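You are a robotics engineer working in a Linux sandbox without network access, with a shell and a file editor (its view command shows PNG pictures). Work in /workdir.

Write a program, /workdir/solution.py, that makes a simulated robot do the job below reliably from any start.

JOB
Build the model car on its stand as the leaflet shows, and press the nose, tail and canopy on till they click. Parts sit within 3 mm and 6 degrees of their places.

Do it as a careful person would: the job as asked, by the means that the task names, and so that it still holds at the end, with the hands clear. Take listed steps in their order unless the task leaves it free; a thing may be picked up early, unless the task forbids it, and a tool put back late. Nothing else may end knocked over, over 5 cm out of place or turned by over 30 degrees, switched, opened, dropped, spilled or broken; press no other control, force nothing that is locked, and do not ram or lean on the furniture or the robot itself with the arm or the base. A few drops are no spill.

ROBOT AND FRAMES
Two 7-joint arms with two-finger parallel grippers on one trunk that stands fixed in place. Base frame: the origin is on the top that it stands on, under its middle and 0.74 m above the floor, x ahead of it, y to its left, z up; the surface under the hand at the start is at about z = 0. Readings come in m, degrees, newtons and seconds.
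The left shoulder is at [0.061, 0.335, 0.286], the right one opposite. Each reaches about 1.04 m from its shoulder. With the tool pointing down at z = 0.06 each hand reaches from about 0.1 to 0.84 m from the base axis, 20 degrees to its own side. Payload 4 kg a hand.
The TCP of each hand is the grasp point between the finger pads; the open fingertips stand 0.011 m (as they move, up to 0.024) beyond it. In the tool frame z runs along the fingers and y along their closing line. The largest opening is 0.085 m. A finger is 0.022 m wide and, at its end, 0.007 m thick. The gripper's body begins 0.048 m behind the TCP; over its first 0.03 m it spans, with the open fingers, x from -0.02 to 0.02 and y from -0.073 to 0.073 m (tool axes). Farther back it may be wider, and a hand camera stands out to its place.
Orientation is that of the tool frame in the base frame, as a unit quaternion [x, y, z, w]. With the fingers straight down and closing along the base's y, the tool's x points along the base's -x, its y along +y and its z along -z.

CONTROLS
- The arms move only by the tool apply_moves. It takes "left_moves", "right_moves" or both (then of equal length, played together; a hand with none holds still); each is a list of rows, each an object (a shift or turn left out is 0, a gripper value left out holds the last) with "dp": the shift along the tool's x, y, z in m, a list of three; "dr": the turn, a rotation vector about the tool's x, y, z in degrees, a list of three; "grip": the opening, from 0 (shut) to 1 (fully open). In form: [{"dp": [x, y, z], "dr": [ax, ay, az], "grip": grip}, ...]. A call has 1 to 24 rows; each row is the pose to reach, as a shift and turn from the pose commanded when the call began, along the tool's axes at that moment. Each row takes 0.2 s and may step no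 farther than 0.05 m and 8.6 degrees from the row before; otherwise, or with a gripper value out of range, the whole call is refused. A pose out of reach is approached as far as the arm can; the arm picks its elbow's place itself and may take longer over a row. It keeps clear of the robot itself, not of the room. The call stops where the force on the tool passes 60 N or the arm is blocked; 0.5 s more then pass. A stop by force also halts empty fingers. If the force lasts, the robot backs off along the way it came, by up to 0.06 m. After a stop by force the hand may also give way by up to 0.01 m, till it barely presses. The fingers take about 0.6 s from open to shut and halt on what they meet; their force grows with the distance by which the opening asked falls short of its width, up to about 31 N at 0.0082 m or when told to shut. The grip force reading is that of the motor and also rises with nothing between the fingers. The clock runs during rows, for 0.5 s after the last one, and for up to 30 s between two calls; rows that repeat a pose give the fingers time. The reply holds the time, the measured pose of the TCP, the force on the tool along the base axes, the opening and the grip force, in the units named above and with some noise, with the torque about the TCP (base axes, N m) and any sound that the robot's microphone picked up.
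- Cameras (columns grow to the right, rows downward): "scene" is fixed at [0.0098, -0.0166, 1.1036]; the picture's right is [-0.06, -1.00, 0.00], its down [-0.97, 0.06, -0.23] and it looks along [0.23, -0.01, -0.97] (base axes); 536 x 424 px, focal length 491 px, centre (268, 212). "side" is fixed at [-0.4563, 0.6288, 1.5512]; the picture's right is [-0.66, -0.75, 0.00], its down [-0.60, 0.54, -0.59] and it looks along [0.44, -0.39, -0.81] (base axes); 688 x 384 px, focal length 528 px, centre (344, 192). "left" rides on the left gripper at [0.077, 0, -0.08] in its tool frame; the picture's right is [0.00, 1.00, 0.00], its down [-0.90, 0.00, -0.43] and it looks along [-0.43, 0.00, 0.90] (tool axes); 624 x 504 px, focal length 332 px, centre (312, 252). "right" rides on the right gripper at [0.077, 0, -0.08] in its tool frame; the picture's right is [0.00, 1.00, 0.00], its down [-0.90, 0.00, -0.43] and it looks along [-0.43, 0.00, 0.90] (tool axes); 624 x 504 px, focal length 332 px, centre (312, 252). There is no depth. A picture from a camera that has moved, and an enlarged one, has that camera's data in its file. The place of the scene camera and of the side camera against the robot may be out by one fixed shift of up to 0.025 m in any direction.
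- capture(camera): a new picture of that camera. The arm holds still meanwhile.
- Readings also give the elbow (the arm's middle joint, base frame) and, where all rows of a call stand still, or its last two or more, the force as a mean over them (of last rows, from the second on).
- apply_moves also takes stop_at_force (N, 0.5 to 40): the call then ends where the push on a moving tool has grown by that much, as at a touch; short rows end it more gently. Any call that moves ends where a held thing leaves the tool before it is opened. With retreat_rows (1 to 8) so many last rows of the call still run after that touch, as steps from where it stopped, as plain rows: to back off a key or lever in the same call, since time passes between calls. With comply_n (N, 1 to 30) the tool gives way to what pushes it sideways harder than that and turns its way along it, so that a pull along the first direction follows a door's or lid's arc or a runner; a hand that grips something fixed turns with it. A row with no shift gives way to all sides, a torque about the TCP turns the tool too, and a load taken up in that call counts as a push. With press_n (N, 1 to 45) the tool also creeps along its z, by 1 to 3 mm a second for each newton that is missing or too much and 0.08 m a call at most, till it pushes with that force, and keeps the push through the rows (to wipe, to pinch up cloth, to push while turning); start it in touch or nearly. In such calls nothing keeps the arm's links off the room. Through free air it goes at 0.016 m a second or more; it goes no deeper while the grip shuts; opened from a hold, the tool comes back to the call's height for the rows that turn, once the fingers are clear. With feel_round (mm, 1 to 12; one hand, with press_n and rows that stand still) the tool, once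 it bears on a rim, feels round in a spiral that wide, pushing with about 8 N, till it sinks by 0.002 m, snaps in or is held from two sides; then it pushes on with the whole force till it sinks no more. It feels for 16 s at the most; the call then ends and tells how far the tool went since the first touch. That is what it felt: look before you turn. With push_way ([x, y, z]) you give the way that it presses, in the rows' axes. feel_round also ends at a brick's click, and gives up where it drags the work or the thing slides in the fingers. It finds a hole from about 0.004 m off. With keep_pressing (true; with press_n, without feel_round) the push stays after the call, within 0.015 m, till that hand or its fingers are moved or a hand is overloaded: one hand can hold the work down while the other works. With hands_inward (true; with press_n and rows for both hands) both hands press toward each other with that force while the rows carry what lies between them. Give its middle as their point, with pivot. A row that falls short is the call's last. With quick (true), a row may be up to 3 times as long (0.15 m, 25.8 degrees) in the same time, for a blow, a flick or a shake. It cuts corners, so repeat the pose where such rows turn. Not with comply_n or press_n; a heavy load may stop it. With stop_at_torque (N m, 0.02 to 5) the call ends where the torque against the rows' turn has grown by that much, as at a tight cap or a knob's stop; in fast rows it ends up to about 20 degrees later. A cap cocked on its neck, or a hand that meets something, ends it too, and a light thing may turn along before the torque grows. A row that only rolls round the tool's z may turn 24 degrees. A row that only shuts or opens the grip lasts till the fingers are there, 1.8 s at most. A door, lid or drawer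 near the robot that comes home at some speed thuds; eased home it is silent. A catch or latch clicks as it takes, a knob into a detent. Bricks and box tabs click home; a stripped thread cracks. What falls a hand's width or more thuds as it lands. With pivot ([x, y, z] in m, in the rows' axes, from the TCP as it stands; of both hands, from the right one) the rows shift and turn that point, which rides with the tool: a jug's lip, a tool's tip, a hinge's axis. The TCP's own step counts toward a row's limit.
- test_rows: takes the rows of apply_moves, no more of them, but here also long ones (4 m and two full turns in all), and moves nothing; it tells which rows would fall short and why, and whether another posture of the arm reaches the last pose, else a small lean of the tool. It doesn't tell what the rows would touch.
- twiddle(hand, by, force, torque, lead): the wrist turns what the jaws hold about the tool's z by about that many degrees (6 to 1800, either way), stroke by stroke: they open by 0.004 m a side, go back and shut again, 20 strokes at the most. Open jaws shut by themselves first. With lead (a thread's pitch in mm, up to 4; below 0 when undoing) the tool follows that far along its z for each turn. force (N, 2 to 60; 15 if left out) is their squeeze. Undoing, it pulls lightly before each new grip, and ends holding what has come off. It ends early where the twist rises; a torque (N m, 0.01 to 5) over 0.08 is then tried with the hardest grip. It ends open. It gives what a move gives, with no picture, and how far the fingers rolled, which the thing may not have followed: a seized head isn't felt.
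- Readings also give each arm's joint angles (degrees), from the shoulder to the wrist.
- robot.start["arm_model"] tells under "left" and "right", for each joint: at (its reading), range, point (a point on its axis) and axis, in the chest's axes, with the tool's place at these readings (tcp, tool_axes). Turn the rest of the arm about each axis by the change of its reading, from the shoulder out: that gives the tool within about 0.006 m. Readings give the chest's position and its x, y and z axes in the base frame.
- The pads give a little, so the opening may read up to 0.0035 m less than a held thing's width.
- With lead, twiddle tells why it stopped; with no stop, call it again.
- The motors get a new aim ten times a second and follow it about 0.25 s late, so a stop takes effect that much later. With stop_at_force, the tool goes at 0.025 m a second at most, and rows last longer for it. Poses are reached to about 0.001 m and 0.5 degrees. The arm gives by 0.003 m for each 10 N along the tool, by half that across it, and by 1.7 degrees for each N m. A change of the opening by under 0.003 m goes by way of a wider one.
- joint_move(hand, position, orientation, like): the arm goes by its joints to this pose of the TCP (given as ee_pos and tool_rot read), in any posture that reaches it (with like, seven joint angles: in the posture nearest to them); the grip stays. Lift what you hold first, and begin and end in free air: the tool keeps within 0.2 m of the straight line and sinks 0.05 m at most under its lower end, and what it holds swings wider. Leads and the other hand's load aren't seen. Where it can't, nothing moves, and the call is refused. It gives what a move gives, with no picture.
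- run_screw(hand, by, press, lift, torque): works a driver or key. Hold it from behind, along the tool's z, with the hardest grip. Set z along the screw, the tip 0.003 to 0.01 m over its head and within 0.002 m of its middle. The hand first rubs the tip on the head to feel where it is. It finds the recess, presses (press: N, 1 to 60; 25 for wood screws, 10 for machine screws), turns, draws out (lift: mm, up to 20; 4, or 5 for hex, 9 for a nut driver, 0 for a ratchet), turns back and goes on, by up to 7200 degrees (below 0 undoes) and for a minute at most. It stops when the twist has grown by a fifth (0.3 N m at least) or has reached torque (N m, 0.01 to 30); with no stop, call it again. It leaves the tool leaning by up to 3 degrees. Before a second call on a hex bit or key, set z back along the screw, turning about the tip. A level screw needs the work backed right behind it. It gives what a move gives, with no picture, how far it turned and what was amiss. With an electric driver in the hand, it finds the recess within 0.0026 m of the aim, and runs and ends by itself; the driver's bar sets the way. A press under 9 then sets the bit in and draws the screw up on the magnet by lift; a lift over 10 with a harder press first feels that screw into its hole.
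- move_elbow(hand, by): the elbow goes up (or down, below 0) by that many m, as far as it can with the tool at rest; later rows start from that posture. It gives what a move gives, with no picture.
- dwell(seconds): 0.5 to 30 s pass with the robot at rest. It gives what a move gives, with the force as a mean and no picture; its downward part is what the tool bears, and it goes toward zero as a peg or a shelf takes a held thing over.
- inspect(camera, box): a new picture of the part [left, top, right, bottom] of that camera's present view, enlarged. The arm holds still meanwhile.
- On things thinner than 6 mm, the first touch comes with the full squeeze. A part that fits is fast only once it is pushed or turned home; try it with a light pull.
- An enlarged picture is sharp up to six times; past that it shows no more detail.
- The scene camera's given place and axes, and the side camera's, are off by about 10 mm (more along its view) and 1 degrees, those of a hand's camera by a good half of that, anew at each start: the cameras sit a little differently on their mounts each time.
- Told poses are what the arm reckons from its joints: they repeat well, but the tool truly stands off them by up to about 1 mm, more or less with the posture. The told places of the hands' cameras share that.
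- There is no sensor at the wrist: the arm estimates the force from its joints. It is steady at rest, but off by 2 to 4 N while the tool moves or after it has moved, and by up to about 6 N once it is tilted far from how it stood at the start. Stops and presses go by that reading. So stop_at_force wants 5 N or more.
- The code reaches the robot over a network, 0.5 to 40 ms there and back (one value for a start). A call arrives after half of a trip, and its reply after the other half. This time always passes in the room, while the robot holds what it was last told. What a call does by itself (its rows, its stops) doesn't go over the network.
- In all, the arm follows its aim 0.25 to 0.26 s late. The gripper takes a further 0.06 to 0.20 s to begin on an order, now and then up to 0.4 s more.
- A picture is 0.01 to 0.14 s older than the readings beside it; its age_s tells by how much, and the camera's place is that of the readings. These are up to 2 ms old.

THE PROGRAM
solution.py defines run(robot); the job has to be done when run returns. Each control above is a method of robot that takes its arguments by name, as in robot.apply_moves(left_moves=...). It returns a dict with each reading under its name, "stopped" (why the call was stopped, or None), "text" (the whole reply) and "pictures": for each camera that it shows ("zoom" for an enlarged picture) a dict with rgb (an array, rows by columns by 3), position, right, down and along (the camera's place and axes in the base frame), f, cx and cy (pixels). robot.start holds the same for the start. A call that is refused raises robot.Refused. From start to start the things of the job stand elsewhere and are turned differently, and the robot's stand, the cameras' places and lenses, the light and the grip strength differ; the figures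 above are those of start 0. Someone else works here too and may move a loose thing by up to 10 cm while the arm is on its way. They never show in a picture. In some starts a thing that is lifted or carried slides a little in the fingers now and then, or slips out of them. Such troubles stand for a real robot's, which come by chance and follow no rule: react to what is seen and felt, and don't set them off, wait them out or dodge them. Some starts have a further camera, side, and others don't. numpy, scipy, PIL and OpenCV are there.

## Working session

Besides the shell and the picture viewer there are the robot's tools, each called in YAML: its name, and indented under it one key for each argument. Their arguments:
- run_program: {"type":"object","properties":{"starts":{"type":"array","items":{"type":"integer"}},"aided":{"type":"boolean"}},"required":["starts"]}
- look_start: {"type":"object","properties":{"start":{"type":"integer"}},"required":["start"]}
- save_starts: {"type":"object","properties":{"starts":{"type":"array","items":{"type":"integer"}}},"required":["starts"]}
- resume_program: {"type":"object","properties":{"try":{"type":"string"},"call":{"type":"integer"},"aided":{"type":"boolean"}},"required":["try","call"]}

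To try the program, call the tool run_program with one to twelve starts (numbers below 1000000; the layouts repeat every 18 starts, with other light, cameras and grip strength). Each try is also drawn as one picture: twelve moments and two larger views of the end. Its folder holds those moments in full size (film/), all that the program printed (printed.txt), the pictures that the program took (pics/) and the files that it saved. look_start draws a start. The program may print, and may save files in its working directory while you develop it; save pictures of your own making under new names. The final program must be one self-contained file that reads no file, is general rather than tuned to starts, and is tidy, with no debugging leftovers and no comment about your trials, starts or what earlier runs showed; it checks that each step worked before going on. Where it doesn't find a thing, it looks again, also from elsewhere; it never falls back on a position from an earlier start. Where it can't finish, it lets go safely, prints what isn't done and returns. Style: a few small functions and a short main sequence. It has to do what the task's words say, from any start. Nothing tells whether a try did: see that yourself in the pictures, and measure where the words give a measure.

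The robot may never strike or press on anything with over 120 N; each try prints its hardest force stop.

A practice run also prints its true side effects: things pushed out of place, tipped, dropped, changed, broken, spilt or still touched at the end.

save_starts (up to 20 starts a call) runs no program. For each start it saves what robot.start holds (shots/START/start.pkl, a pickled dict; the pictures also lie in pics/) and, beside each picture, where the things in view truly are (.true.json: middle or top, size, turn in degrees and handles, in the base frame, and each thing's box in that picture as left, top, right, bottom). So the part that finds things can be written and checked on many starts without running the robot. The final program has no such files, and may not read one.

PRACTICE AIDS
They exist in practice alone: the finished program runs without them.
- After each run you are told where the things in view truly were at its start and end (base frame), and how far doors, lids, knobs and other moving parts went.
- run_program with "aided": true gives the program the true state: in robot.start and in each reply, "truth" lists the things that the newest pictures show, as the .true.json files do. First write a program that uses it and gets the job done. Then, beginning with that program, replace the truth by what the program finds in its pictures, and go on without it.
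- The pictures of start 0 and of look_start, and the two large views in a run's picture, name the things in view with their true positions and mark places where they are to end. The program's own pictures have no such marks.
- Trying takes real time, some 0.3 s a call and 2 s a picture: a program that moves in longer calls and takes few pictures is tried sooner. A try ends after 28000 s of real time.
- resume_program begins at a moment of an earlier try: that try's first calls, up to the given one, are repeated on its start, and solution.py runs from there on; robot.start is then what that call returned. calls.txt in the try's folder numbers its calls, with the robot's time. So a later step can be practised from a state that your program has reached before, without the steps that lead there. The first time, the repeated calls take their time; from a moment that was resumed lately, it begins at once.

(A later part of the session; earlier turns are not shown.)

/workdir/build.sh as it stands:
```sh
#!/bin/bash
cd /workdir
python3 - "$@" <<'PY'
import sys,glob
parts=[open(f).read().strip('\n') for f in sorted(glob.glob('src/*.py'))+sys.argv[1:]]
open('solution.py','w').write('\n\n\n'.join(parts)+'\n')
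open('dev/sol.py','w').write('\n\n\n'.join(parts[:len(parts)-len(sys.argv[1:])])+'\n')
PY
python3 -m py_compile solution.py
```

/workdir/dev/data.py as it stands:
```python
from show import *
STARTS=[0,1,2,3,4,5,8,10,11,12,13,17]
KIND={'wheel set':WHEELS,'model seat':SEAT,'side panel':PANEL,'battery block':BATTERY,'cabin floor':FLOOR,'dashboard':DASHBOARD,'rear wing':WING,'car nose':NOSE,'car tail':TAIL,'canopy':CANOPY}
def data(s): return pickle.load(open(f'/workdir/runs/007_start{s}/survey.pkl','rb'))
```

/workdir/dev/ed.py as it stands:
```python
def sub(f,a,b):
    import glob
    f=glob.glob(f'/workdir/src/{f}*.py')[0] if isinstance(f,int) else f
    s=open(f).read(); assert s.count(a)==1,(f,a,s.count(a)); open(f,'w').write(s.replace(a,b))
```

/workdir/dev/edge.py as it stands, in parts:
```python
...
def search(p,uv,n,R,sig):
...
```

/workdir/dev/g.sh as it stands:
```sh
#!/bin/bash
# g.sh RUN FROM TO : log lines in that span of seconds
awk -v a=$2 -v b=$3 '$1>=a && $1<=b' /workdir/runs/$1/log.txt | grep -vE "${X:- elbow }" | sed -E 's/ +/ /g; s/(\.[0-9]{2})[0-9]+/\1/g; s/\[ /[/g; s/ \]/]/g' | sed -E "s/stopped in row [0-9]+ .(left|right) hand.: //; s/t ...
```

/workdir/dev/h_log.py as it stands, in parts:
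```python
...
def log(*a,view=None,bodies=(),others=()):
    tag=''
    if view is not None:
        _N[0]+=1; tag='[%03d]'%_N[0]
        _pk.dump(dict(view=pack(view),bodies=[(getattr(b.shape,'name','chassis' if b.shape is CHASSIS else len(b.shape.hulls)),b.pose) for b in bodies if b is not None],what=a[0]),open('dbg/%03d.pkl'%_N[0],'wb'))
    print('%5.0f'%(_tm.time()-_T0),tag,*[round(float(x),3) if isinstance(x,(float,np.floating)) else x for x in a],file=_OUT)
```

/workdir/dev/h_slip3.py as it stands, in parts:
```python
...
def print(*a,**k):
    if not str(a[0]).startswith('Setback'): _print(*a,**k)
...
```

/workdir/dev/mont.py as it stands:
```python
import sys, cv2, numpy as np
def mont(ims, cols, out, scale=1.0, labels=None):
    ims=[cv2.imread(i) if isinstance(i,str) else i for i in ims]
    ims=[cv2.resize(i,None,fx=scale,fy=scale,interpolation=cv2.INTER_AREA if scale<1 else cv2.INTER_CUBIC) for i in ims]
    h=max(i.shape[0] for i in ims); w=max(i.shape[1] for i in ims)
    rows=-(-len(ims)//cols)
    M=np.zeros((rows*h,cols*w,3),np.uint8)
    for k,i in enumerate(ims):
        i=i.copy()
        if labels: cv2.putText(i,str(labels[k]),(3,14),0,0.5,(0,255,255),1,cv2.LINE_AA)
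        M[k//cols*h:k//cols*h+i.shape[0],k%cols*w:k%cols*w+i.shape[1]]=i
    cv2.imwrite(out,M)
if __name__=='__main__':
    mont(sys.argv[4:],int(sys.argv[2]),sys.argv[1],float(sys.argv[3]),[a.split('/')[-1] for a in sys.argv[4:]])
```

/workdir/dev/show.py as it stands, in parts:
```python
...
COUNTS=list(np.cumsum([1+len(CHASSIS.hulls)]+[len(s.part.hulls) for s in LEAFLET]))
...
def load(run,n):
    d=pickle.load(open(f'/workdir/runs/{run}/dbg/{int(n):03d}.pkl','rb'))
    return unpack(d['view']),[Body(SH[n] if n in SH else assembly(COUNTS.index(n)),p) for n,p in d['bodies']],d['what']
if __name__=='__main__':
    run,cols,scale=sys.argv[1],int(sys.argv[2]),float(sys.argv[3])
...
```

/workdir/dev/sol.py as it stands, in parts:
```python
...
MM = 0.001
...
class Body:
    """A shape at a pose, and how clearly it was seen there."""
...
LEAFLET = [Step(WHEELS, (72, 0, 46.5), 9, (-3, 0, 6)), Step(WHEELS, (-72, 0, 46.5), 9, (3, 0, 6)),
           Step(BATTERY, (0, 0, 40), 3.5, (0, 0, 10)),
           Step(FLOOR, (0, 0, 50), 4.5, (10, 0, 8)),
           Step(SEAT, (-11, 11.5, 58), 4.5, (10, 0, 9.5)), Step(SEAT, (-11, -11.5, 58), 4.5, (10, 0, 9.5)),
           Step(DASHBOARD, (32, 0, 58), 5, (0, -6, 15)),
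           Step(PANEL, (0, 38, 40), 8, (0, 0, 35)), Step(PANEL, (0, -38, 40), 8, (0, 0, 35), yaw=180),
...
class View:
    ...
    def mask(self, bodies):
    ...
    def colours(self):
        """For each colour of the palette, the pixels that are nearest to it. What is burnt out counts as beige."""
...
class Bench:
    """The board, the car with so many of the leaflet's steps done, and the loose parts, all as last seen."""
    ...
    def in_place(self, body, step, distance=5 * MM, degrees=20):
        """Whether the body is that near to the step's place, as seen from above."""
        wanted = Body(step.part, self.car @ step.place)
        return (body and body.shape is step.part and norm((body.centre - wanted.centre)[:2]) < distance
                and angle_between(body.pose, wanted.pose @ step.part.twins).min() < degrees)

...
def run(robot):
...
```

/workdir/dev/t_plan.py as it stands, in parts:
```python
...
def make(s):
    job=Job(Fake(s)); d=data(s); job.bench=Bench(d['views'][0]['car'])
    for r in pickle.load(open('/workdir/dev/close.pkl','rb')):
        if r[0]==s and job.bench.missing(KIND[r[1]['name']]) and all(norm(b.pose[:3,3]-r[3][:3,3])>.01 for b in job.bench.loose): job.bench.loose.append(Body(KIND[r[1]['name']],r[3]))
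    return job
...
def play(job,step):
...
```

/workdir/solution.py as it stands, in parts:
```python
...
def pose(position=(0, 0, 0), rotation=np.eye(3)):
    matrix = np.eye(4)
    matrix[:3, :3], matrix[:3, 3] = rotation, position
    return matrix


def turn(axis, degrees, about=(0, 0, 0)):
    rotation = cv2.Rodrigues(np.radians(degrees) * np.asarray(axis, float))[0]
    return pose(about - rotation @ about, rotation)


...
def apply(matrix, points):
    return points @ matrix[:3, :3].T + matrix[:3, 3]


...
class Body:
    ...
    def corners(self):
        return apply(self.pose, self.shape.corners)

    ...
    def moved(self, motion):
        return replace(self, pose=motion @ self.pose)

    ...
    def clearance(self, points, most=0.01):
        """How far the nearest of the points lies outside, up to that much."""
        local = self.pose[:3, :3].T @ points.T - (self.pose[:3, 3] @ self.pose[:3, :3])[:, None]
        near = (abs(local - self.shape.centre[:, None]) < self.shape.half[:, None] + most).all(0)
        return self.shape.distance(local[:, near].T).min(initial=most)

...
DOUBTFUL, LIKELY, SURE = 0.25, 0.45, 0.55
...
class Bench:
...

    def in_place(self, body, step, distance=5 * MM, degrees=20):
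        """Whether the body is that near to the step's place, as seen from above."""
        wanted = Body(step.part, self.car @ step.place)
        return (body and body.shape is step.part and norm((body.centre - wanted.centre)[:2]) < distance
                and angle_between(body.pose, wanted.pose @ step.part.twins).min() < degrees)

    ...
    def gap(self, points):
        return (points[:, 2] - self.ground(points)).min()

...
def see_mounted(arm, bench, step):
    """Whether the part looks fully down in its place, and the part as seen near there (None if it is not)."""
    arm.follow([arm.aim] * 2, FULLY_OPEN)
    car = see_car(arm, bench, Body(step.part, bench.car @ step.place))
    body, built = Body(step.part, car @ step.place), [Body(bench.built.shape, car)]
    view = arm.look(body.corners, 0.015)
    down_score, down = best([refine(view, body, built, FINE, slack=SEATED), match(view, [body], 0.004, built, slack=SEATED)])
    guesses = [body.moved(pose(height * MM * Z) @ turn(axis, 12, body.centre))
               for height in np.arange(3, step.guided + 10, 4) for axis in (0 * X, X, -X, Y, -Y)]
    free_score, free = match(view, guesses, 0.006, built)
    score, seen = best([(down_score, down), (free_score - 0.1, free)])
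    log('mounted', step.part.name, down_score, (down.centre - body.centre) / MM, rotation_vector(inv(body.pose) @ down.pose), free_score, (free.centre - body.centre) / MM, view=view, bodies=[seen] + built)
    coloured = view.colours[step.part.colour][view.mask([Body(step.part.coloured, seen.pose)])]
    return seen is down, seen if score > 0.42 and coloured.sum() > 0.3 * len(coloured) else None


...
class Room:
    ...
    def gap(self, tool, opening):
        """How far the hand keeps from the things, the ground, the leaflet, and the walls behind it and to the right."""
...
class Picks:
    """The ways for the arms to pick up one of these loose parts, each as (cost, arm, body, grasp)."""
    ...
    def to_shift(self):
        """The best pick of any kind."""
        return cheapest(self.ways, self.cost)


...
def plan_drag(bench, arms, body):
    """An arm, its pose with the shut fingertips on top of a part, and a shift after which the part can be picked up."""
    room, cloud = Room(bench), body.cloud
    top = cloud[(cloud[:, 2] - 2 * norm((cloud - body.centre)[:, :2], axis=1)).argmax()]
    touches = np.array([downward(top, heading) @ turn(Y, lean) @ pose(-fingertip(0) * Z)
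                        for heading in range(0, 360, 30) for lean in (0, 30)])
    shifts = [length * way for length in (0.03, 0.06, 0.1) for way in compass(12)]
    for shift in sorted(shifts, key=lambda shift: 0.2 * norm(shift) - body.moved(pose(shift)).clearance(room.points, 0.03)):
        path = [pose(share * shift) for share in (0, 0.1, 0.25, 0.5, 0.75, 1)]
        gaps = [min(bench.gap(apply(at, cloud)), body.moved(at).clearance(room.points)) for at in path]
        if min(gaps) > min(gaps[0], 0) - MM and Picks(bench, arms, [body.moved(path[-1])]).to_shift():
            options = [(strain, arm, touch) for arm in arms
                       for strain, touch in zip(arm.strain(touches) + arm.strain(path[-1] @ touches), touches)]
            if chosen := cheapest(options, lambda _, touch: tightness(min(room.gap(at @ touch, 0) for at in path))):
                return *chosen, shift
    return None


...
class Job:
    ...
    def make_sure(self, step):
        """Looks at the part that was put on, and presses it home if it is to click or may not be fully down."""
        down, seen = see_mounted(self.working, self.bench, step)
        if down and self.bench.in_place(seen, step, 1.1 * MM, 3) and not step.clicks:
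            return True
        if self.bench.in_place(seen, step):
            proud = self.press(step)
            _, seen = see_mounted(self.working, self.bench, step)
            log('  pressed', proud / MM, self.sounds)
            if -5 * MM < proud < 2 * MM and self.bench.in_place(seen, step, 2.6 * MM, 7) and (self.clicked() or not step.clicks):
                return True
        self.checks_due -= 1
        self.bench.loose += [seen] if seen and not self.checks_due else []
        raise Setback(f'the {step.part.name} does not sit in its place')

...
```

run_program:
  starts: [3,6,9,14,16,4]
  aided: true

```text
start 3: the program ran to its end; ended at 1367 s after 670 calls; force stops 0; side effects: none; picture: runs/039_start3/film.png
truly, at the start (base frame, m): wheel set middle [0.152, 0.374, 0.018], turned 165.0 degrees; model seat middle [0.139, 0.275, 0.015], turned 1.0 degrees; side panel middle [0.154, -0.052, 0.018], turned -53.0 degrees; wheel set middle [0.344, 0.341, 0.03], turned -167.0 degrees; model seat middle [0.147, 0.034, 0.015], turned -76.0 degrees; side panel middle [0.466, 0.121, 0.03], turned -94.0 degrees; battery block middle [0.359, 0.175, 0.017], turned -180.0 degrees; cabin floor middle [0.259, 0.353, 0.02], turned 103.0 degrees; dashboard middle [0.134, 0.198, 0.01], turned -164.0 degrees; rear wing middle [0.453, -0.327, 0.021], turned -80.0 degrees; car nose middle [0.368, -0.42, 0.026], turned 138.0 degrees; car tail middle [0.346, -0.212, 0.033], turned 167.0 degrees; canopy middle [0.21, -0.279, 0.027], turned -24.0 degrees; car leaflet middle [0.619, -0.019, 0.133], turned -91.0 degrees; coupe board middle [0.345, 0.005, 0.008], turned -90.0 degrees; chassis stand middle [0.305, 0.005, 0.04], turned -90.0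 degrees
truly, at the end (base frame, m): wheel set middle [0.306, 0.077, 0.046], turned -90.0 degrees; model seat middle [0.293, 0.018, 0.073], turned -89.0 degrees; side panel middle [0.267, 0.005, 0.058], turned -90.0 degrees; wheel set middle [0.305, -0.067, 0.046], turned -90.0 degrees; model seat middle [0.317, 0.018, 0.073], turned -89.0 degrees; side panel middle [0.343, 0.005, 0.058], turned 90.0 degrees; battery block middle [0.305, 0.005, 0.045], turned 90.0 degrees; cabin floor middle [0.305, 0.005, 0.058], turned -90.0 degrees; dashboard middle [0.305, -0.025, 0.068], turned -89.0 degrees; rear wing middle [0.305, 0.099, 0.084], turned 90.0 degrees; car nose middle [0.305, -0.074, 0.058], turned -90.0 degrees; car tail middle [0.305, 0.084, 0.061], turned -90.0 degrees; canopy middle [0.305, 0.005, 0.083], turned -90.0 degrees; green t-shirt middle [0.627, 0.379, 0.046], its own corners (two of the hem, then the upper outer ends) [[0.725, 0.336, 0.002], [0.693, 0.355, 0.002], [0.724, 0.419, 0.031], [0.723, 0.405, 0.004]], the middle of its top edge [0.568, 0.4, 0.079], 13% lying open; orange t-shirt middle [0.615, -0.352, 0.044], its own corners (two of the hem, then the upper outer ends) [[0.521, -0.36, 0.003], [0.625, -0.333, 0.002], [0.534, -0.481, 0.012], [0.546, -0.293, 0.001]], the middle of its top edge [0.725, -0.384, 0.004], 12% lying open
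The car is built.

start 6: the program ran to its end; ended at 1020 s after 337 calls; force stops 0; side effects: none; picture: runs/039_start6/film.png
truly, at the start (base frame, m): wheel set middle [0.393, 0.418, 0.024], turned 61.0 degrees; model seat middle [0.393, -0.028, 0.027], turned 81.0 degrees; side panel middle [0.439, 0.139, 0.03], turned 159.0 degrees; wheel set middle [0.179, 0.218, 0.024], turned 55.0 degrees; model seat middle [0.208, -0.123, 0.027], turned 30.0 degrees; side panel middle [0.493, -0.051, 0.03], turned -80.0 degrees; battery block middle [0.313, 0.426, 0.011], turned 90.0 degrees; cabin floor middle [0.146, 0.06, 0.014], turned -140.0 degrees; dashboard middle [0.437, 0.192, 0.022], turned -94.0 degrees; rear wing middle [0.467, -0.201, 0.021], turned -106.0 degrees; car nose middle [0.144, -0.217, 0.018], turned -87.0 degrees; car tail middle [0.319, -0.213, 0.033], turned -42.0 degrees; canopy middle [0.396, -0.43, 0.021], turned -8.0 degrees; green t-shirt middle [0.626, 0.379, 0.046], its own corners (two of the hem, then the upper outer ends) [[0.725, 0.337, 0.002], [0.693, 0.355, 0.002], [0.723, 0.419, 0.031], [0.722, 0.405, 0.004]], the middle of its top edge [0.568, 0.401, 0.079], 13% lying open; car leaflet middle [0.62, 0.005, 0.133], turned -90.0 degrees; chassis stand middle [0.305, 0.005, 0.04], turned -90.0 degrees
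truly, at the end (base frame, m): wheel set middle [0.305, -0.066, 0.046], turned -90.0 degrees; model seat middle [0.316, 0.019, 0.073], turned -90.0 degrees; side panel middle [0.343, 0.006, 0.058], turned 90.0 degrees; wheel set middle [0.304, 0.077, 0.046], turned 90.0 degrees; model seat middle [0.293, 0.018, 0.073], turned -90.0 degrees; side panel middle [0.506, -0.032, 0.016], turned -92.0 degrees; battery block middle [0.305, 0.005, 0.045], turned 90.0 degrees; cabin floor middle [0.305, 0.005, 0.058], turned -90.0 degrees; dashboard middle [0.304, -0.024, 0.068], turned -90.0 degrees; rear wing middle [0.467, -0.201, 0.021], turned -106.0 degrees; car nose middle [0.144, -0.217, 0.018], turned -87.0 degrees; car tail middle [0.319, -0.213, 0.033], turned -42.0 degrees; canopy middle [0.396, -0.43, 0.021], turned -8.0 degrees; green t-shirt middle [0.626, 0.379, 0.046], its own corners (two of the hem, then the upper outer ends) [[0.725, 0.337, 0.002], [0.693, 0.355, 0.002], [0.723, 0.419, 0.031], [0.722, 0.405, 0.004]], the middle of its top edge [0.568, 0.401, 0.079], 13% lying open; orange t-shirt middle [0.615, -0.352, 0.044], its own corners (two of the hem, then the upper outer ends) [[0.521, -0.36, 0.003], [0.626, -0.333, 0.002], [0.534, -0.481, 0.012], [0.546, -0.292, 0.001]], the middle of its top edge [0.725, -0.384, 0.004], 12% lying open
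Stopped: the side panel cannot be gripped where it lies. Not mounted: side panel, nose, tail, canopy, rear wing.

start 9: the program ran to its end; ended at 1266 s after 629 calls; force stops 0; side effects: none; picture: runs/039_start9/film.png
truly, at the start (base frame, m): wheel set middle [0.48, 0.376, 0.024], turned -13.0 degrees; model seat middle [0.398, -0.087, 0.027], turned 34.0 degrees; side panel middle [0.264, 0.304, 0.03], turned 85.0 degrees; wheel set middle [0.144, 0.228, 0.018], turned -120.0 degrees; model seat middle [0.159, 0.149, 0.015], turned 58.0 degrees; side panel middle [0.466, -0.022, 0.03], turned 88.0 degrees; battery block middle [0.328, 0.377, 0.011], turned 93.0 degrees; cabin floor middle [0.181, 0.348, 0.017], turned -24.0 degrees; dashboard middle [0.181, 0.071, 0.018], turned 110.0 degrees; rear wing middle [0.146, -0.248, 0.009], turned 152.0 degrees; car nose middle [0.422, -0.343, 0.03], turned 73.0 degrees; car tail middle [0.409, -0.235, 0.033], turned -168.0 degrees; canopy middle [0.339, -0.47, 0.023], turned 156.0 degrees; car leaflet middle [0.622, -0.056, 0.133], turned -92.0 degrees; green t-shirt middle [0.626, 0.329, 0.046], its own corners (two of the hem, then the upper outer ends) [[0.725, 0.287, 0.002], [0.693, 0.305, 0.002], [0.723, 0.369, 0.031], [0.722, 0.355, 0.004]], the middle of its top edge [0.568, 0.351, 0.079], 13% lying open; chassis stand middle [0.305, -0.045, 0.04], turned -90.0 degrees
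truly, at the end (base frame, m): wheel set middle [0.305, -0.117, 0.046], turned 90.0 degrees; model seat middle [0.316, -0.032, 0.073], turned -90.0 degrees; side panel middle [0.267, -0.046, 0.058], turned -90.0 degrees; wheel set middle [0.306, 0.026, 0.046], turned 90.0 degrees; model seat middle [0.293, -0.032, 0.073], turned -90.0 degrees; side panel middle [0.343, -0.046, 0.058], turned 90.0 degrees; battery block middle [0.305, -0.045, 0.045], turned -90.0 degrees; cabin floor middle [0.305, -0.046, 0.058], turned -90.0 degrees; dashboard middle [0.305, -0.075, 0.068], turned -90.0 degrees; rear wing middle [0.295, 0.041, 0.084], turned -83.0 degrees; car nose middle [0.305, -0.124, 0.058], turned -90.0 degrees; car tail middle [0.305, 0.034, 0.061], turned -90.0 degrees; canopy middle [0.305, -0.045, 0.083], turned -90.0 degrees; green t-shirt middle [0.626, 0.329, 0.046], its own corners (two of the hem, then the upper outer ends) [[0.725, 0.287, 0.002], [0.693, 0.305, 0.002], [0.723, 0.369, 0.031], [0.722, 0.355, 0.004]], the middle of its top edge [0.568, 0.351, 0.079], 13% lying open; orange t-shirt middle [0.615, -0.402, 0.044], its own corners (two of the hem, then the upper outer ends) [[0.521, -0.41, 0.003], [0.626, -0.383, 0.002], [0.534, -0.531, 0.012], [0.546, -0.342, 0.001]], the middle of its top edge [0.725, -0.434, 0.004], 12% lying open
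The car is built.

start 14: the program ran to its end; ended at 1809 s after 812 calls; force stops 0; side effects: none; picture: runs/039_start14/film.png
truly, at the start (base frame, m): wheel set middle [0.39, 0.375, 0.024], turned -6.0 degrees; model seat middle [0.465, 0.208, 0.027], turned 16.0 degrees; side panel middle [0.458, 0.051, 0.03], turned 8.0 degrees; wheel set middle [0.151, 0.325, 0.018], turned 155.0 degrees; model seat middle [0.285, 0.295, 0.027], turned 62.0 degrees; side panel middle [0.436, -0.027, 0.03], turned -12.0 degrees; battery block middle [0.456, 0.403, 0.017], turned -9.0 degrees; cabin floor middle [0.289, 0.416, 0.017], turned 55.0 degrees; dashboard middle [0.237, 0.187, 0.022], turned -177.0 degrees; rear wing middle [0.401, -0.347, 0.021], turned -166.0 degrees; car nose middle [0.145, -0.021, 0.018], turned 49.0 degrees; car tail middle [0.437, -0.107, 0.033], turned -98.0 degrees; canopy middle [0.293, -0.297, 0.027], turned -19.0 degrees; chassis stand middle [0.305, 0.005, 0.04], turned -90.0 degrees; coupe board middle [0.345, 0.005, 0.008], turned -90.0 degrees; green t-shirt middle [0.626, 0.379, 0.046], its own corners (two of the hem, then the upper outer ends) [[0.725, 0.337, 0.002], [0.693, 0.355, 0.002], [0.723, 0.419, 0.031], [0.722, 0.405, 0.004]], the middle of its top edge [0.568, 0.401, 0.079], 13% lying open
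truly, at the end (base frame, m): wheel set middle [0.306, -0.066, 0.046], turned -90.0 degrees; model seat middle [0.316, 0.02, 0.073], turned -90.0 degrees; side panel middle [0.267, 0.006, 0.058], turned -90.0 degrees; wheel set middle [0.305, 0.077, 0.046], turned 90.0 degrees; model seat middle [0.293, 0.019, 0.073], turned -91.0 degrees; side panel middle [0.343, 0.006, 0.058], turned 90.0 degrees; battery block middle [0.305, 0.006, 0.045], turned -90.0 degrees; cabin floor middle [0.305, 0.006, 0.058], turned -90.0 degrees; dashboard middle [0.304, -0.024, 0.068], turned -90.0 degrees; rear wing middle [0.305, 0.099, 0.084], turned 90.0 degrees; car nose middle [0.305, -0.073, 0.058], turned -90.0 degrees; car tail middle [0.305, 0.085, 0.061], turned -90.0 degrees; canopy middle [0.305, 0.006, 0.083], turned -90.0 degrees; green t-shirt middle [0.626, 0.379, 0.046], its own corners (two of the hem, then the upper outer ends) [[0.725, 0.337, 0.002], [0.693, 0.355, 0.002], [0.723, 0.419, 0.031], [0.722, 0.405, 0.004]], the middle of its top edge [0.568, 0.401, 0.079], 13% lying open; orange t-shirt middle [0.615, -0.352, 0.044], its own corners (two of the hem, then the upper outer ends) [[0.521, -0.36, 0.003], [0.626, -0.333, 0.002], [0.534, -0.481, 0.012], [0.546, -0.292, 0.001]], the middle of its top edge [0.725, -0.384, 0.004], 12% lying open
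The car is built.

start 16: the program ran to its end; ended at 1489 s after 736 calls; force stops 0; side effects: none; picture: runs/039_start16/film.png
truly, at the start (base frame, m): wheel set middle [0.453, 0.294, 0.029], turned 36.0 degrees; model seat middle [0.419, -0.068, 0.027], turned 81.0 degrees; side panel middle [0.475, 0.077, 0.03], turned -81.0 degrees; wheel set middle [0.333, 0.278, 0.03], turned 16.0 degrees; model seat middle [0.169, 0.334, 0.015], turned 28.0 degrees; side panel middle [0.404, -0.176, 0.03], turned 168.0 degrees; battery block middle [0.482, 0.195, 0.017], turned 117.0 degrees; cabin floor middle [0.31, 0.396, 0.02], turned 119.0 degrees; dashboard middle [0.155, 0.237, 0.01], turned 73.0 degrees; rear wing middle [0.464, -0.407, 0.016], turned 131.0 degrees; car nose middle [0.24, -0.188, 0.03], turned 32.0 degrees; car tail middle [0.462, -0.308, 0.033], turned -79.0 degrees; canopy middle [0.223, -0.315, 0.027], turned -13.0 degrees; orange t-shirt middle [0.615, -0.352, 0.044], its own corners (two of the hem, then the upper outer ends) [[0.521, -0.36, 0.003], [0.626, -0.333, 0.002], [0.534, -0.481, 0.012], [0.546, -0.292, 0.001]], the middle of its top edge [0.725, -0.384, 0.004], 12% lying open; green t-shirt middle [0.626, 0.379, 0.046], its own corners (two of the hem, then the upper outer ends) [[0.725, 0.337, 0.002], [0.693, 0.355, 0.002], [0.723, 0.419, 0.031], [0.722, 0.405, 0.004]], the middle of its top edge [0.568, 0.401, 0.079], 13% lying open; car leaflet middle [0.628, 0.015, 0.133], turned -89.0 degrees
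truly, at the end (base frame, m): wheel set middle [0.306, -0.066, 0.046], turned 90.0 degrees; model seat middle [0.293, 0.018, 0.073], turned -90.0 degrees; side panel middle [0.343, 0.005, 0.058], turned 90.0 degrees; wheel set middle [0.304, 0.077, 0.046], turned 89.0 degrees; model seat middle [0.316, 0.018, 0.073], turned -89.0 degrees; side panel middle [0.267, 0.005, 0.058], turned -90.0 degrees; battery block middle [0.305, 0.005, 0.045], turned -90.0 degrees; cabin floor middle [0.305, 0.005, 0.058], turned -90.0 degrees; dashboard middle [0.304, -0.024, 0.068], turned -90.0 degrees; rear wing middle [0.305, 0.099, 0.084], turned 90.0 degrees; car nose middle [0.305, -0.074, 0.058], turned -90.0 degrees; car tail middle [0.305, 0.084, 0.061], turned -90.0 degrees; canopy middle [0.305, 0.005, 0.083], turned -90.0 degrees; green t-shirt middle [0.626, 0.379, 0.046], its own corners (two of the hem, then the upper outer ends) [[0.725, 0.337, 0.002], [0.693, 0.355, 0.002], [0.723, 0.419, 0.031], [0.722, 0.405, 0.004]], the middle of its top edge [0.568, 0.401, 0.079], 13% lying open; orange t-shirt middle [0.615, -0.352, 0.044], its own corners (two of the hem, then the upper outer ends) [[0.521, -0.36, 0.003], [0.626, -0.333, 0.002], [0.534, -0.481, 0.012], [0.546, -0.292, 0.001]], the middle of its top edge [0.725, -0.384, 0.004], 12% lying open
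The car is built.

start 4: the program ran to its end; ended at 2133 s after 749 calls; force stops 0; side effects: none; picture: runs/039_start4/film.png
truly, at the start (base frame, m): wheel set middle [0.419, 0.253, 0.018], turned -38.0 degrees; model seat middle [0.4, 0.006, 0.027], turned 109.0 degrees; side panel middle [0.322, -0.01, 0.03], turned -19.0 degrees; wheel set middle [0.205, -0.098, 0.03], turned -177.0 degrees; model seat middle [0.32, 0.119, 0.027], turned 146.0 degrees; side panel middle [0.162, -0.406, 0.024], turned 45.0 degrees; battery block middle [0.116, -0.098, 0.005], turned -49.0 degrees; cabin floor middle [0.26, 0.214, 0.018], turned 109.0 degrees; dashboard middle [0.341, 0.2, 0.022], turned 171.0 degrees; rear wing middle [0.444, -0.252, 0.021], turned 103.0 degrees; car nose middle [0.443, -0.578, 0.03], turned -174.0 degrees; car tail middle [0.389, -0.454, 0.033], turned -90.0 degrees; canopy middle [0.28, -0.403, 0.027], turned -120.0 degrees; orange t-shirt middle [0.615, -0.552, 0.044], its own corners (two of the hem, then the upper outer ends) [[0.521, -0.56, 0.003], [0.625, -0.533, 0.002], [0.534, -0.681, 0.012], [0.546, -0.493, 0.001]], the middle of its top edge [0.725, -0.584, 0.004], 12% lying open; car leaflet middle [0.629, -0.202, 0.133], turned -91.0 degrees; chassis stand middle [0.305, -0.195, 0.04], turned -90.0 degrees
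truly, at the end (base frame, m): wheel set middle [-0.059, 0.282, 0.009], turned 132.0 degrees; model seat middle [0.384, 0.048, 0.027], turned 128.0 degrees; side panel middle [0.322, -0.011, 0.03], turned -19.0 degrees; wheel set middle [0.305, -0.266, 0.046], turned 90.0 degrees; model seat middle [0.32, 0.119, 0.027], turned 146.0 degrees; side panel middle [0.162, -0.406, 0.024], turned 45.0 degrees; battery block middle [0.116, -0.098, 0.005], turned -49.0 degrees; cabin floor middle [0.26, 0.215, 0.018], turned 108.0 degrees; dashboard middle [0.341, 0.2, 0.022], turned 171.0 degrees; rear wing middle [0.444, -0.252, 0.021], turned 103.0 degrees; car nose middle [0.443, -0.578, 0.03], turned -174.0 degrees; car tail middle [0.389, -0.454, 0.033], turned -90.0 degrees; canopy middle [0.28, -0.403, 0.027], turned -120.0 degrees; green t-shirt middle [0.627, 0.179, 0.046], its own corners (two of the hem, then the upper outer ends) [[0.725, 0.136, 0.002], [0.693, 0.155, 0.002], [0.724, 0.219, 0.031], [0.723, 0.205, 0.004]], the middle of its top edge [0.568, 0.2, 0.079], 13% lying open; orange t-shirt middle [0.615, -0.552, 0.044], its own corners (two of the hem, then the upper outer ends) [[0.521, -0.56, 0.003], [0.625, -0.533, 0.002], [0.534, -0.681, 0.012], [0.546, -0.493, 0.001]], the middle of its top edge [0.725, -0.584, 0.004], 12% lying open
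Stopped: no wheel set is to be seen. Not mounted: wheel set, battery block, cabin floor, seat, seat, dashboard, side panel, side panel, nose, tail, canopy, rear wing.
```

```bash
cd /workdir && cp dev/final_036.py solution.py; t=$(grep DROP runs/039_start9/log.txt | tail -1 | awk '{print $1}'); W=150 dev/g.sh 039_start9 $t 99999 | tail -30; echo; t=$(grep DROP runs/039_start6/log.txt | tail -1 | awk '{print $1}'); X=" elbow | car | swing" W=120 dev/g.sh 039_start6 $t 99999 | head -36
```

```text
 1175 DROP rear wing [0.29 0.04]
 1175 SETBACK the rear wing slipped out of the fingers
 1183 [199] car 0.64 0.85 [-0.04 -0.43 0.01] [-0. 0. 0.28]
 1185 [200] mounted rear wing 0.43 [-0.06 -1.31 0.00] [0.00 0. -0.34] 0.51 [-2.12 -5.69 5.52]
 1190 press 8 [0.42 -0.20 -0.74] [-0.2 2.2 8.1] []
 1194 [201] car 0.65 0.84 [-0.13 -0.11 0.01] [-0. 0. -0.00]
 1195 [202] mounted rear wing 0.43 [0.29 -1.21 0.] [0. 0. -0.26] 0.50 [-2.41 -5.56 5.93]
 1195 pressed -0.74 []

 453 DROP dashboard [0.29 0.01]
 453 SETBACK the dashboard slipped out of the fingers
 459 [088] mounted dashboard 0.23 [4.10 -4.31 -0.] [-0.00 0.00 -0.09] 0.40 [5.24 -3.88 5.74]
 459 SETBACK the dashboard does not sit in its place
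 464 [089] survey [0.30 -0.02 0.] None
 465 [090] survey [0.30 -0.02 0.] dashboard
 478 [091] found dashboard 0.46 [0.55 0.04 0.00] [-0.30 -0. -0.95]
 494 [092] found dashboard 0.27 [0.54 -0.00 0.00] [0.99 0.13 0.03]
 515 [093] found dashboard 0.40 [0.54 -0.06 0.00] [0.99 0.13 0.03]
 529 [094] found dashboard 0.63 [0.29 0.01 0.07] [0. -0. 1.]
 529 PLAN dashboard right 0.78 0.04 [0.00 0. -1.] 0 446.5
 535 [095] before pick 0.69 [0.30 -0.18 -0.] [-0. -0. 0.14]
 538 gripped 0.04 0.04 32.0 [0.7 0.2 -0.9] [-0.01 -0.08 0.03]
 540 [096] held 0.80 [0.61 0.39 -0.81] [0.37 0.02 0.24]
 542 raised [0.22 -0.21 0.65] [36.6 28.5 -25.2 106. 15.4 48.8 12.4]
 542 stopped right out of reach [0.4 0.3 0.1] [0.29 0.01 0.14]
 544 [097] held 0.82 [-0.00 0.13 -0.01] [-0.00 0.11 0.00]
 550 [099] held 0.82 [-0.01 -0.06 -0.03] [-0.00 -0.02 -0.01]
 555 lowered 0.0 [-0.12 -0.45 0.49] [0.5 0.9 1.1]
 561 [102] mounted dashboard 0.77 [-0.44 -0.14 0.01] [-0.00 -0.01 0.25] 0.40 [-0.06 4.72 13.97]
 572 PLAN side panel left 1.41 0.01 [0.00 0. -1.] 0 441.3
 586 [103] before pick 0.96 [-0.03 -0.12 0.51] [-1.31 1.61 0.12]
 592 gripped 0.01 0.01 32.2 [2. -0.2 0.7] [0.10 -0.09 -0.44]
 595 [104] held 0.99 [0.24 0.56 -0.20] [-0.02 -0.05 -0.26]
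 599 [105] held 0.99 [0.35 -0.23 0.23] [-0.17 0.18 0.04]
 606 [107] held 0.92 [0.00 -0.10 -0.04] [0.07 -0.04 -0.05]
 609 lowered 5.5 [-0.26 0.29 5.27] [1.3 -0.7 0.1]
 615 [110] mounted side panel 0.92 [0.09 0.31 0.15] [0.05 0.03 -0.11] 0.96 [0.17 -0.07 1.14]
 617 PLAN side panel right 3.08 0.01 [0.00 0. -1.] 0 521.0
 625 [111] before pick 0.96 [0.52 -0.09 0.] [-0. 0. -0.04]
 629 gripped 0.01 0.01 31.6 [-0.6 0.8 1.3] [-0.22 -0.06 -0.24]
 631 [112] held 0.95 [0.26 0.20 0.32] [0.80 0.07 -0.16]
 632 stopped right the held thing left the tool [-0.7 0.7 0.] [0.33 0.00 0.15]
 632 SETBACK the side panel slipped out of the fingers
 638 [113] survey [0.33 0.00 0.] None
 650 [114] found side panel 0.76 [0.50 -0.03 0.01] [-0.02 0.89 -0.45]
```

```bash
cd /workdir && python3 dev/show.py 039_start9 2 1 200r 202 039_start6:113 039_start6:114; X=" elbow | car | swing" W=120 dev/g.sh 039_start6 650 800 | head; cat dev/t_mstat.py
```

```text
 650 [114] found side panel 0.76 [0.50 -0.03 0.01] [-0.02 0.89 -0.45]
 687 SETBACK the side panel cannot be gripped where it lies
 697 [115] survey [0.33 0.00 0.] None
 718 [116] found side panel 0.77 [0.50 -0.03 0.01] [-0.02 0.89 -0.45]
 737 SETBACK the side panel cannot be gripped where it lies
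 746 [117] survey [0.33 0.00 0.] None
 770 [118] found side panel 0.77 [0.50 -0.03 0.01] [-0.02 0.89 -0.45]
 797 SETBACK the side panel cannot be gripped where it lies
from show import *
import collections,re
res=collections.defaultdict(list)
for run in sorted(glob.glob('/workdir/runs/'+sys.argv[1])):
    last={}
    for f in sorted(glob.glob(f'{run}/dbg/*.pkl')):
        d=pickle.load(open(f,'rb'))
        if d['what']!='mounted': continue
        (n,P),(c,C)=d['bodies']; k=COUNTS.index(c); st=LEAFLET[k]; L=inv(C)@P
        last[k]=np.r_[(apply(L,st.part.centre)-apply(st.place,st.part.centre))/MM, rotation_vector(L@inv(st.place)),C[2,3]/MM]
    for k in last: res[k].append(last[k])
for k in sorted(res):
    a=np.array(res[k]); print(k,LEAFLET[k].part.name[:6],len(a),np.median(a,0).round(1),a.std(0).round(1))
```

View /workdir/v/a.png

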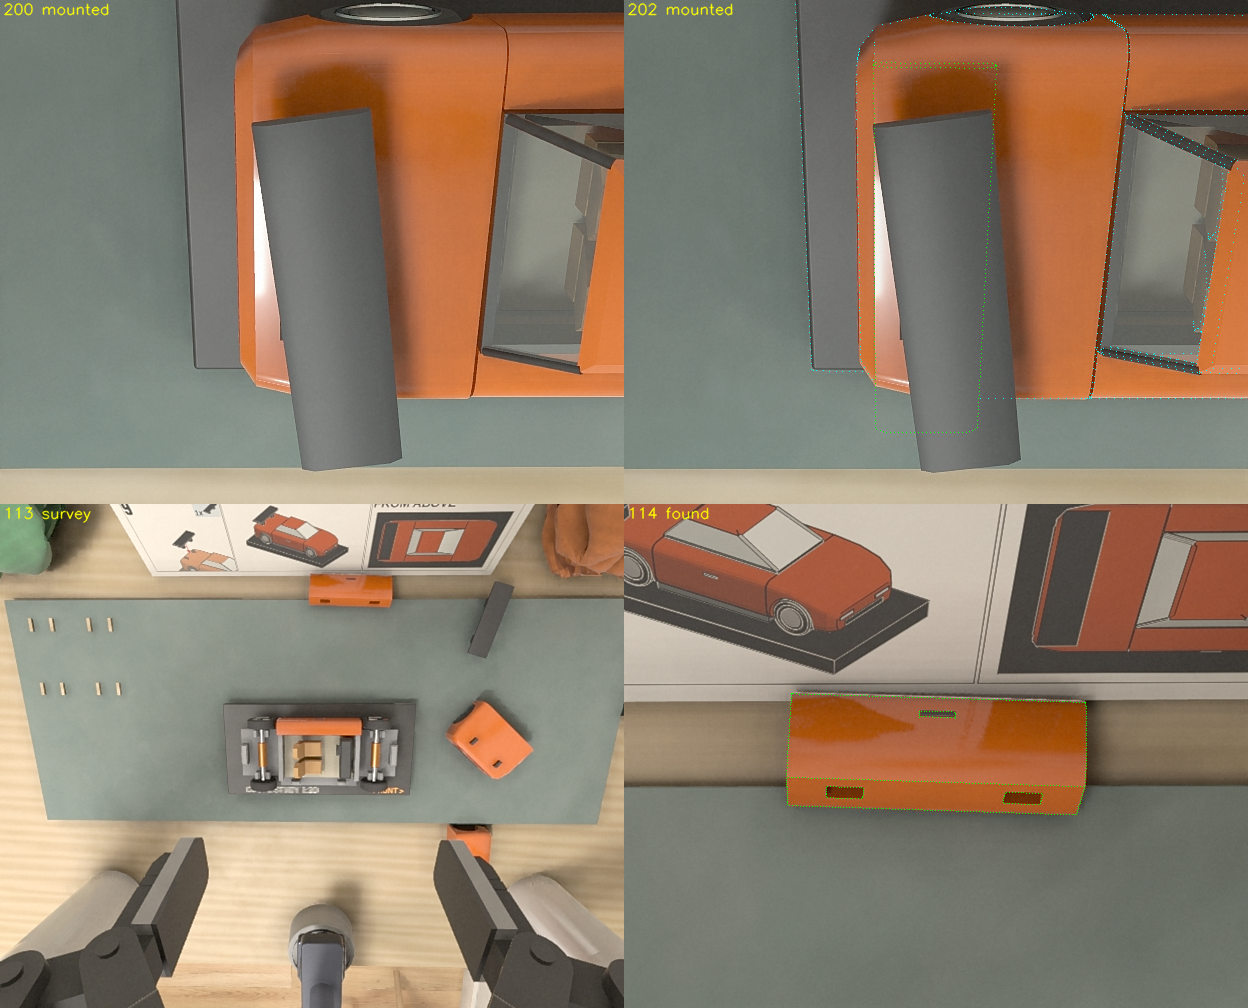

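```bash
cd /workdir/dev && cat > t_mount2.py <<'E'
from show import *
import collections,re
from multiprocessing import Pool
def one(run):
    out=[]; L=open(run+'/log.txt').read().splitlines()
    for l in L:
        m=re.search(r'\[(\d+)\] mounted ([a-z ]+) ([\d.]+) \[.*\] \[.*\] ([\d.]+) ',l)
        if not m: continue
        v,(b,c),_=load(run.split('/')[-1],m[1]); k=COUNTS.index(len(c.shape.hulls)); st=LEAFLET[k]
        B=Bench(c.pose); B.done=k
        ins=v.mask([Body(st.part.coloured,b.pose)]); col=v.colours[st.part.colour]
        vis=ins&~v.mask(v.blockers)
        out.append([run[14:],int(m[1]),k,max(float(m[3]),float(m[4])-.1),col[ins].mean(),(col|v.colours['beige'])[vis].mean(),bool(B.in_place(b,st,2.6*MM,7)),False])
    for i,o in enumerate(out): o[-1]=i==len(out)-1 or out[i+1][2]>o[2]
    return out
if __name__=='__main__':
    runs=[r for p in ('027','028','029','033','034','037','038','039') for r in glob.glob(f'/workdir/runs/{p}_*')]
    R=sum(Pool(2).map(one,runs),[]); pickle.dump(R,open('mounted.pkl','wb'))
    for k in range(13):
        a=np.array([r[3:6] for r in R if r[2]==k and r[-1] and r[-2]])
        print(k,LEAFLET[k].part.name[:6],len(a),*[np.sort(a[:,j])[[0,1,2,len(a)//2]].round(2) for j in range(3)],'| not final but in place:',' '.join(f'{r[3]:.2f}/{r[4]:.2f}' for r in R if r[2]==k and not r[-1] and r[-2] and r[3]>.36 and r[4]>.2))
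E
OMP_NUM_THREADS=1 python3 t_mount2.py; cat h_tyre.py | head -30
```

```text
0 wheel  57 [0.73 0.74 0.75 0.86] [0.64 0.65 0.68 0.77] [0.72 0.73 0.73 0.81] | not final but in place: 0.72/0.69 0.94/0.79 0.76/0.69
1 wheel  54 [0.16 0.73 0.75 0.87] [0.   0.67 0.69 0.77] [0.   0.71 0.72 0.82] | not final but in place: 0.89/0.71 0.84/0.82
2 batter 53 [0.73 0.73 0.74 0.79] [0.92 0.92 0.93 0.94] [0.92 0.92 0.93 0.94] | not final but in place: 0.85/0.96
3 cabin  52 [0.78 0.82 0.82 0.91] [0.55 0.59 0.59 0.86] [0.55 0.59 0.59 0.86] | not final but in place: 
4 seat 52 [0.88 0.88 0.89 0.96] [0.95 0.97 0.97 0.98] [0.95 0.97 0.97 0.98] | not final but in place: 
5 seat 52 [0.82 0.83 0.85 0.94] [0.97 0.97 0.97 0.98] [0.97 0.97 0.97 0.98] | not final but in place: 
6 dashbo 42 [0.7  0.74 0.75 0.8 ] [0.95 0.97 0.97 0.98] [0.97 0.98 0.98 1.  ] | not final but in place: 
7 side p 42 [0.64 0.68 0.7  0.95] [0.9  0.94 0.95 0.99] [0.9  0.96 0.98 0.99] | not final but in place: 0.71/0.99 0.68/0.98 0.77/0.99 0.87/0.99 0.81/0.98 0.80/0.98 0.79/0.98 0.81/0.98 0.79/0.98 0.83/0.98 0.82/1.00 0.86/0.99 0.67/0.99
8 side p 41 [0.65 0.81 0.83 0.96] [0.62 0.65 0.66 0.96] [0.63 0.67 0.69 0.99] | not final but in place: 0.88/1.00 0.75/0.99 0.87/1.00 0.83/1.00 0.80/0.98 0.77/1.00 0.77/1.00 0.84/0.98 0.79/1.00 0.78/0.98 0.78/0.99
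9 nose 41 [0.73 0.78 0.79 0.86] [0.98 0.98 0.98 0.98] [0.98 0.98 0.98 0.98] | not final but in place: 0.62/0.92 0.65/0.94 0.77/0.89 0.65/0.97 0.70/0.99 0.68/0.97 0.83/0.98 0.85/0.93 0.61/0.97 0.83/0.88 0.62/0.97 0.74/0.97 0.76/0.97 0.69/0.95 0.56/0.96 0.49/0.92 0.62/0.97 0.76/0.98 0.74/0.91 0.76/0.96 0.62/0.97 0.61/0.97 0.81/0.89 0.64/0.95 0.79/0.93 0.77/0.95 0.69/0.90 0.63/0.97 0.74/0.90 0.66/0.96 0.69/0.95 0.72/0.97 0.55/0.95 0.71/0.97 0.80/0.98 0.75/0.92 0.65/0.92 0.73/0.94 0.71/0.97 0.68/0.90 0.64/0.94
10 tail 41 [0.74 0.76 0.76 0.82] [0.89 0.89 0.89 0.92] [0.95 0.95 0.95 0.97] | not final but in place: 0.72/0.96 0.74/0.95 0.65/0.95 0.83/0.84 0.71/0.96 0.66/0.96 0.74/0.96 0.71/0.96 0.74/0.91 0.76/0.90 0.71/0.96 0.77/0.95 0.71/0.96 0.73/0.92 0.73/0.96 0.66/0.96 0.84/0.85 0.72/0.96 0.75/0.90 0.74/0.95 0.71/0.92 0.71/0.96 0.72/0.91 0.71/0.92 0.73/0.96 0.76/0.91 0.73/0.87 0.82/0.85 0.74/0.96 0.72/0.93 0.66/0.89 0.56/0.96 0.72/0.95 0.75/0.95 0.82/0.84 0.71/0.91 0.70/0.91 0.74/0.96 0.75/0.92 0.74/0.93
11 canopy 40 [0.77 0.77 0.82 0.89] [1. 1. 1. 1.] [1. 1. 1. 1.] | not final but in place: 0.85/1.00 0.83/1.00 0.84/1.00 0.89/1.00 0.77/1.00 0.82/1.00 0.82/1.00 0.77/1.00 0.83/1.00 0.83/1.00 0.78/1.00 0.82/1.00 0.83/1.00 0.84/1.00 0.80/1.00 0.69/0.99 0.78/1.00 0.79/1.00 0.83/1.00 0.79/1.00 0.86/1.00 0.83/0.99 0.79/1.00 0.50/0.95 0.80/1.00 0.79/1.00 0.80/1.00 0.79/1.00 0.79/1.00 0.79/1.00 0.78/1.00 0.83/1.00 0.78/1.00 0.75/1.00 0.83/1.00 0.80/1.00 0.83/1.00 0.79/1.00 0.83/1.00 0.84/1.00
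12 rear w 40 [0.44 0.46 0.78 0.83] [0.26 0.68 0.95 0.96] [0.28 0.72 0.95 0.96] | not final but in place: 0.85/0.98 0.83/0.98 0.85/0.97 0.84/0.96 0.82/0.96 0.85/0.96 0.76/0.96 0.76/0.97 0.82/0.96 0.83/0.97 0.90/0.96 0.80/0.96 0.83/0.96 0.83/0.97 0.83/0.97 0.77/0.97 0.89/0.96 0.79/0.95 0.93/0.98 0.86/0.96 0.76/0.95 0.94/0.97 0.81/0.96 0.90/0.98 0.90/0.96 0.85/0.96 0.87/0.96 0.78/0.95 0.83/0.96 0.43/0.70 0.90/0.97
for g in WHEELS.grasps:
    if abs(g.width-.0115)<1e-5: g.cost-=12
_carry=Job.carry_out
def carry(self,step):
    if step.part is not WHEELS: raise Setback('enough')
    _carry(self,step)
Job.carry_out=carry
```

```bash
cd /workdir && PYTHONPATH=dev python3 - <<'E'
from ed import sub
sub(6,'''    return seen is down, seen if score > 0.42''','''    return seen is down, replace(seen, score=score) if score > 0.42''')
sub(8,'''        if down and self.bench.in_place(seen, step, 1.1 * MM, 3) and not step.clicks:
            return True
''','''        if down and self.bench.in_place(seen, step, 1.1 * MM, 3, SURE) and not step.clicks:
            return True
''')
sub(8,'''self.bench.in_place(seen, step, 2.6 * MM, 7) and''','''self.bench.in_place(seen, step, 2.6 * MM, 7, SURE) and''')
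sub(8,'''[seen] if seen and not''','''[Body(step.part, seen.pose)] if seen and not''')
sub(4,'''distance=5 * MM, degrees=20):
        """Whether the body is that near to the step's place, as seen from above."""
        wanted = Body(step.part, self.car @ step.place)
        return (body and body.shape is step.part and norm''','''distance=5 * MM, degrees=20, score=0):
        """Whether the body was seen that clearly, and is that near to the step's place as seen from above."""
        wanted = Body(step.part, self.car @ step.place)
        return (body and body.shape is step.part and body.score > score and norm''')
sub(7,'''        path = [pose(share * shift) for share in (0, 0.1, 0.25, 0.5, 0.75, 1)]
        gaps = [min(bench.gap(apply(at, cloud)), body.moved(at).clearance(room.points)) for at in path]
        if min(gaps) > min(gaps[0], 0) - MM and Picks(bench, arms, [body.moved(path[-1])]).to_shift():
''','''        steps = np.linspace(0, shift, 16)
        steps[:, 2] = [max(min(bench.gap(cloud), 0) - bench.gap(cloud + step), 0) for step in steps]
        path, gentle = [pose(step) for step in steps[[0, 1, 4, 8, 11, 15]]], np.diff(steps[:, 2]).max() < 1.5 * MM + norm(shift) / 20
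        gaps = [body.moved(at).clearance(room.points) for at in path]
        if gentle and min(gaps) > min(gaps[0], 0) - MM and Picks(bench, arms, [body.moved(path[-1])]).to_shift():
''')
E
./build.sh; cp dev/final_036.py solution.py; cat > dev/t_gut.py <<'E'
from t_plan import *
job=make(0); B=job.bench; B.done=8; B.car=B.board=pose((0.305,0.005,0))@turn(Z,-90)
v,(b,),_=load('039_start6',114); B.loose=[b]
t=time.time(); print(b.centre,B.gap(b.cloud),b.corners[:,0].max()); 
B.loose=[]; d=plan_drag(B,job.arms,b); print(d and (d[0].name,d[1],d[2]),time.time()-t)
B.loose=[b]; print(play(job,LEAFLET[8]),time.time()-t)
E
cd dev; OMP_NUM_THREADS=1 python3 t_gut.py
```

```text
[ 0.505 -0.031  0.015] -0.002021502144062281 0.5234354479495446
('left', array([[ 0.866,  0.   ,  0.5  ,  0.493],
       [ 0.   , -1.   , -0.   , -0.032],
       [ 0.5  ,  0.   , -0.866,  0.045],
       [ 0.   ,  0.   ,  0.   ,  1.   ]]), array([-0.087, -0.05 ,  0.   ])) 7.720854759216309
side :DRAG NONE!! 37.25172758102417
```

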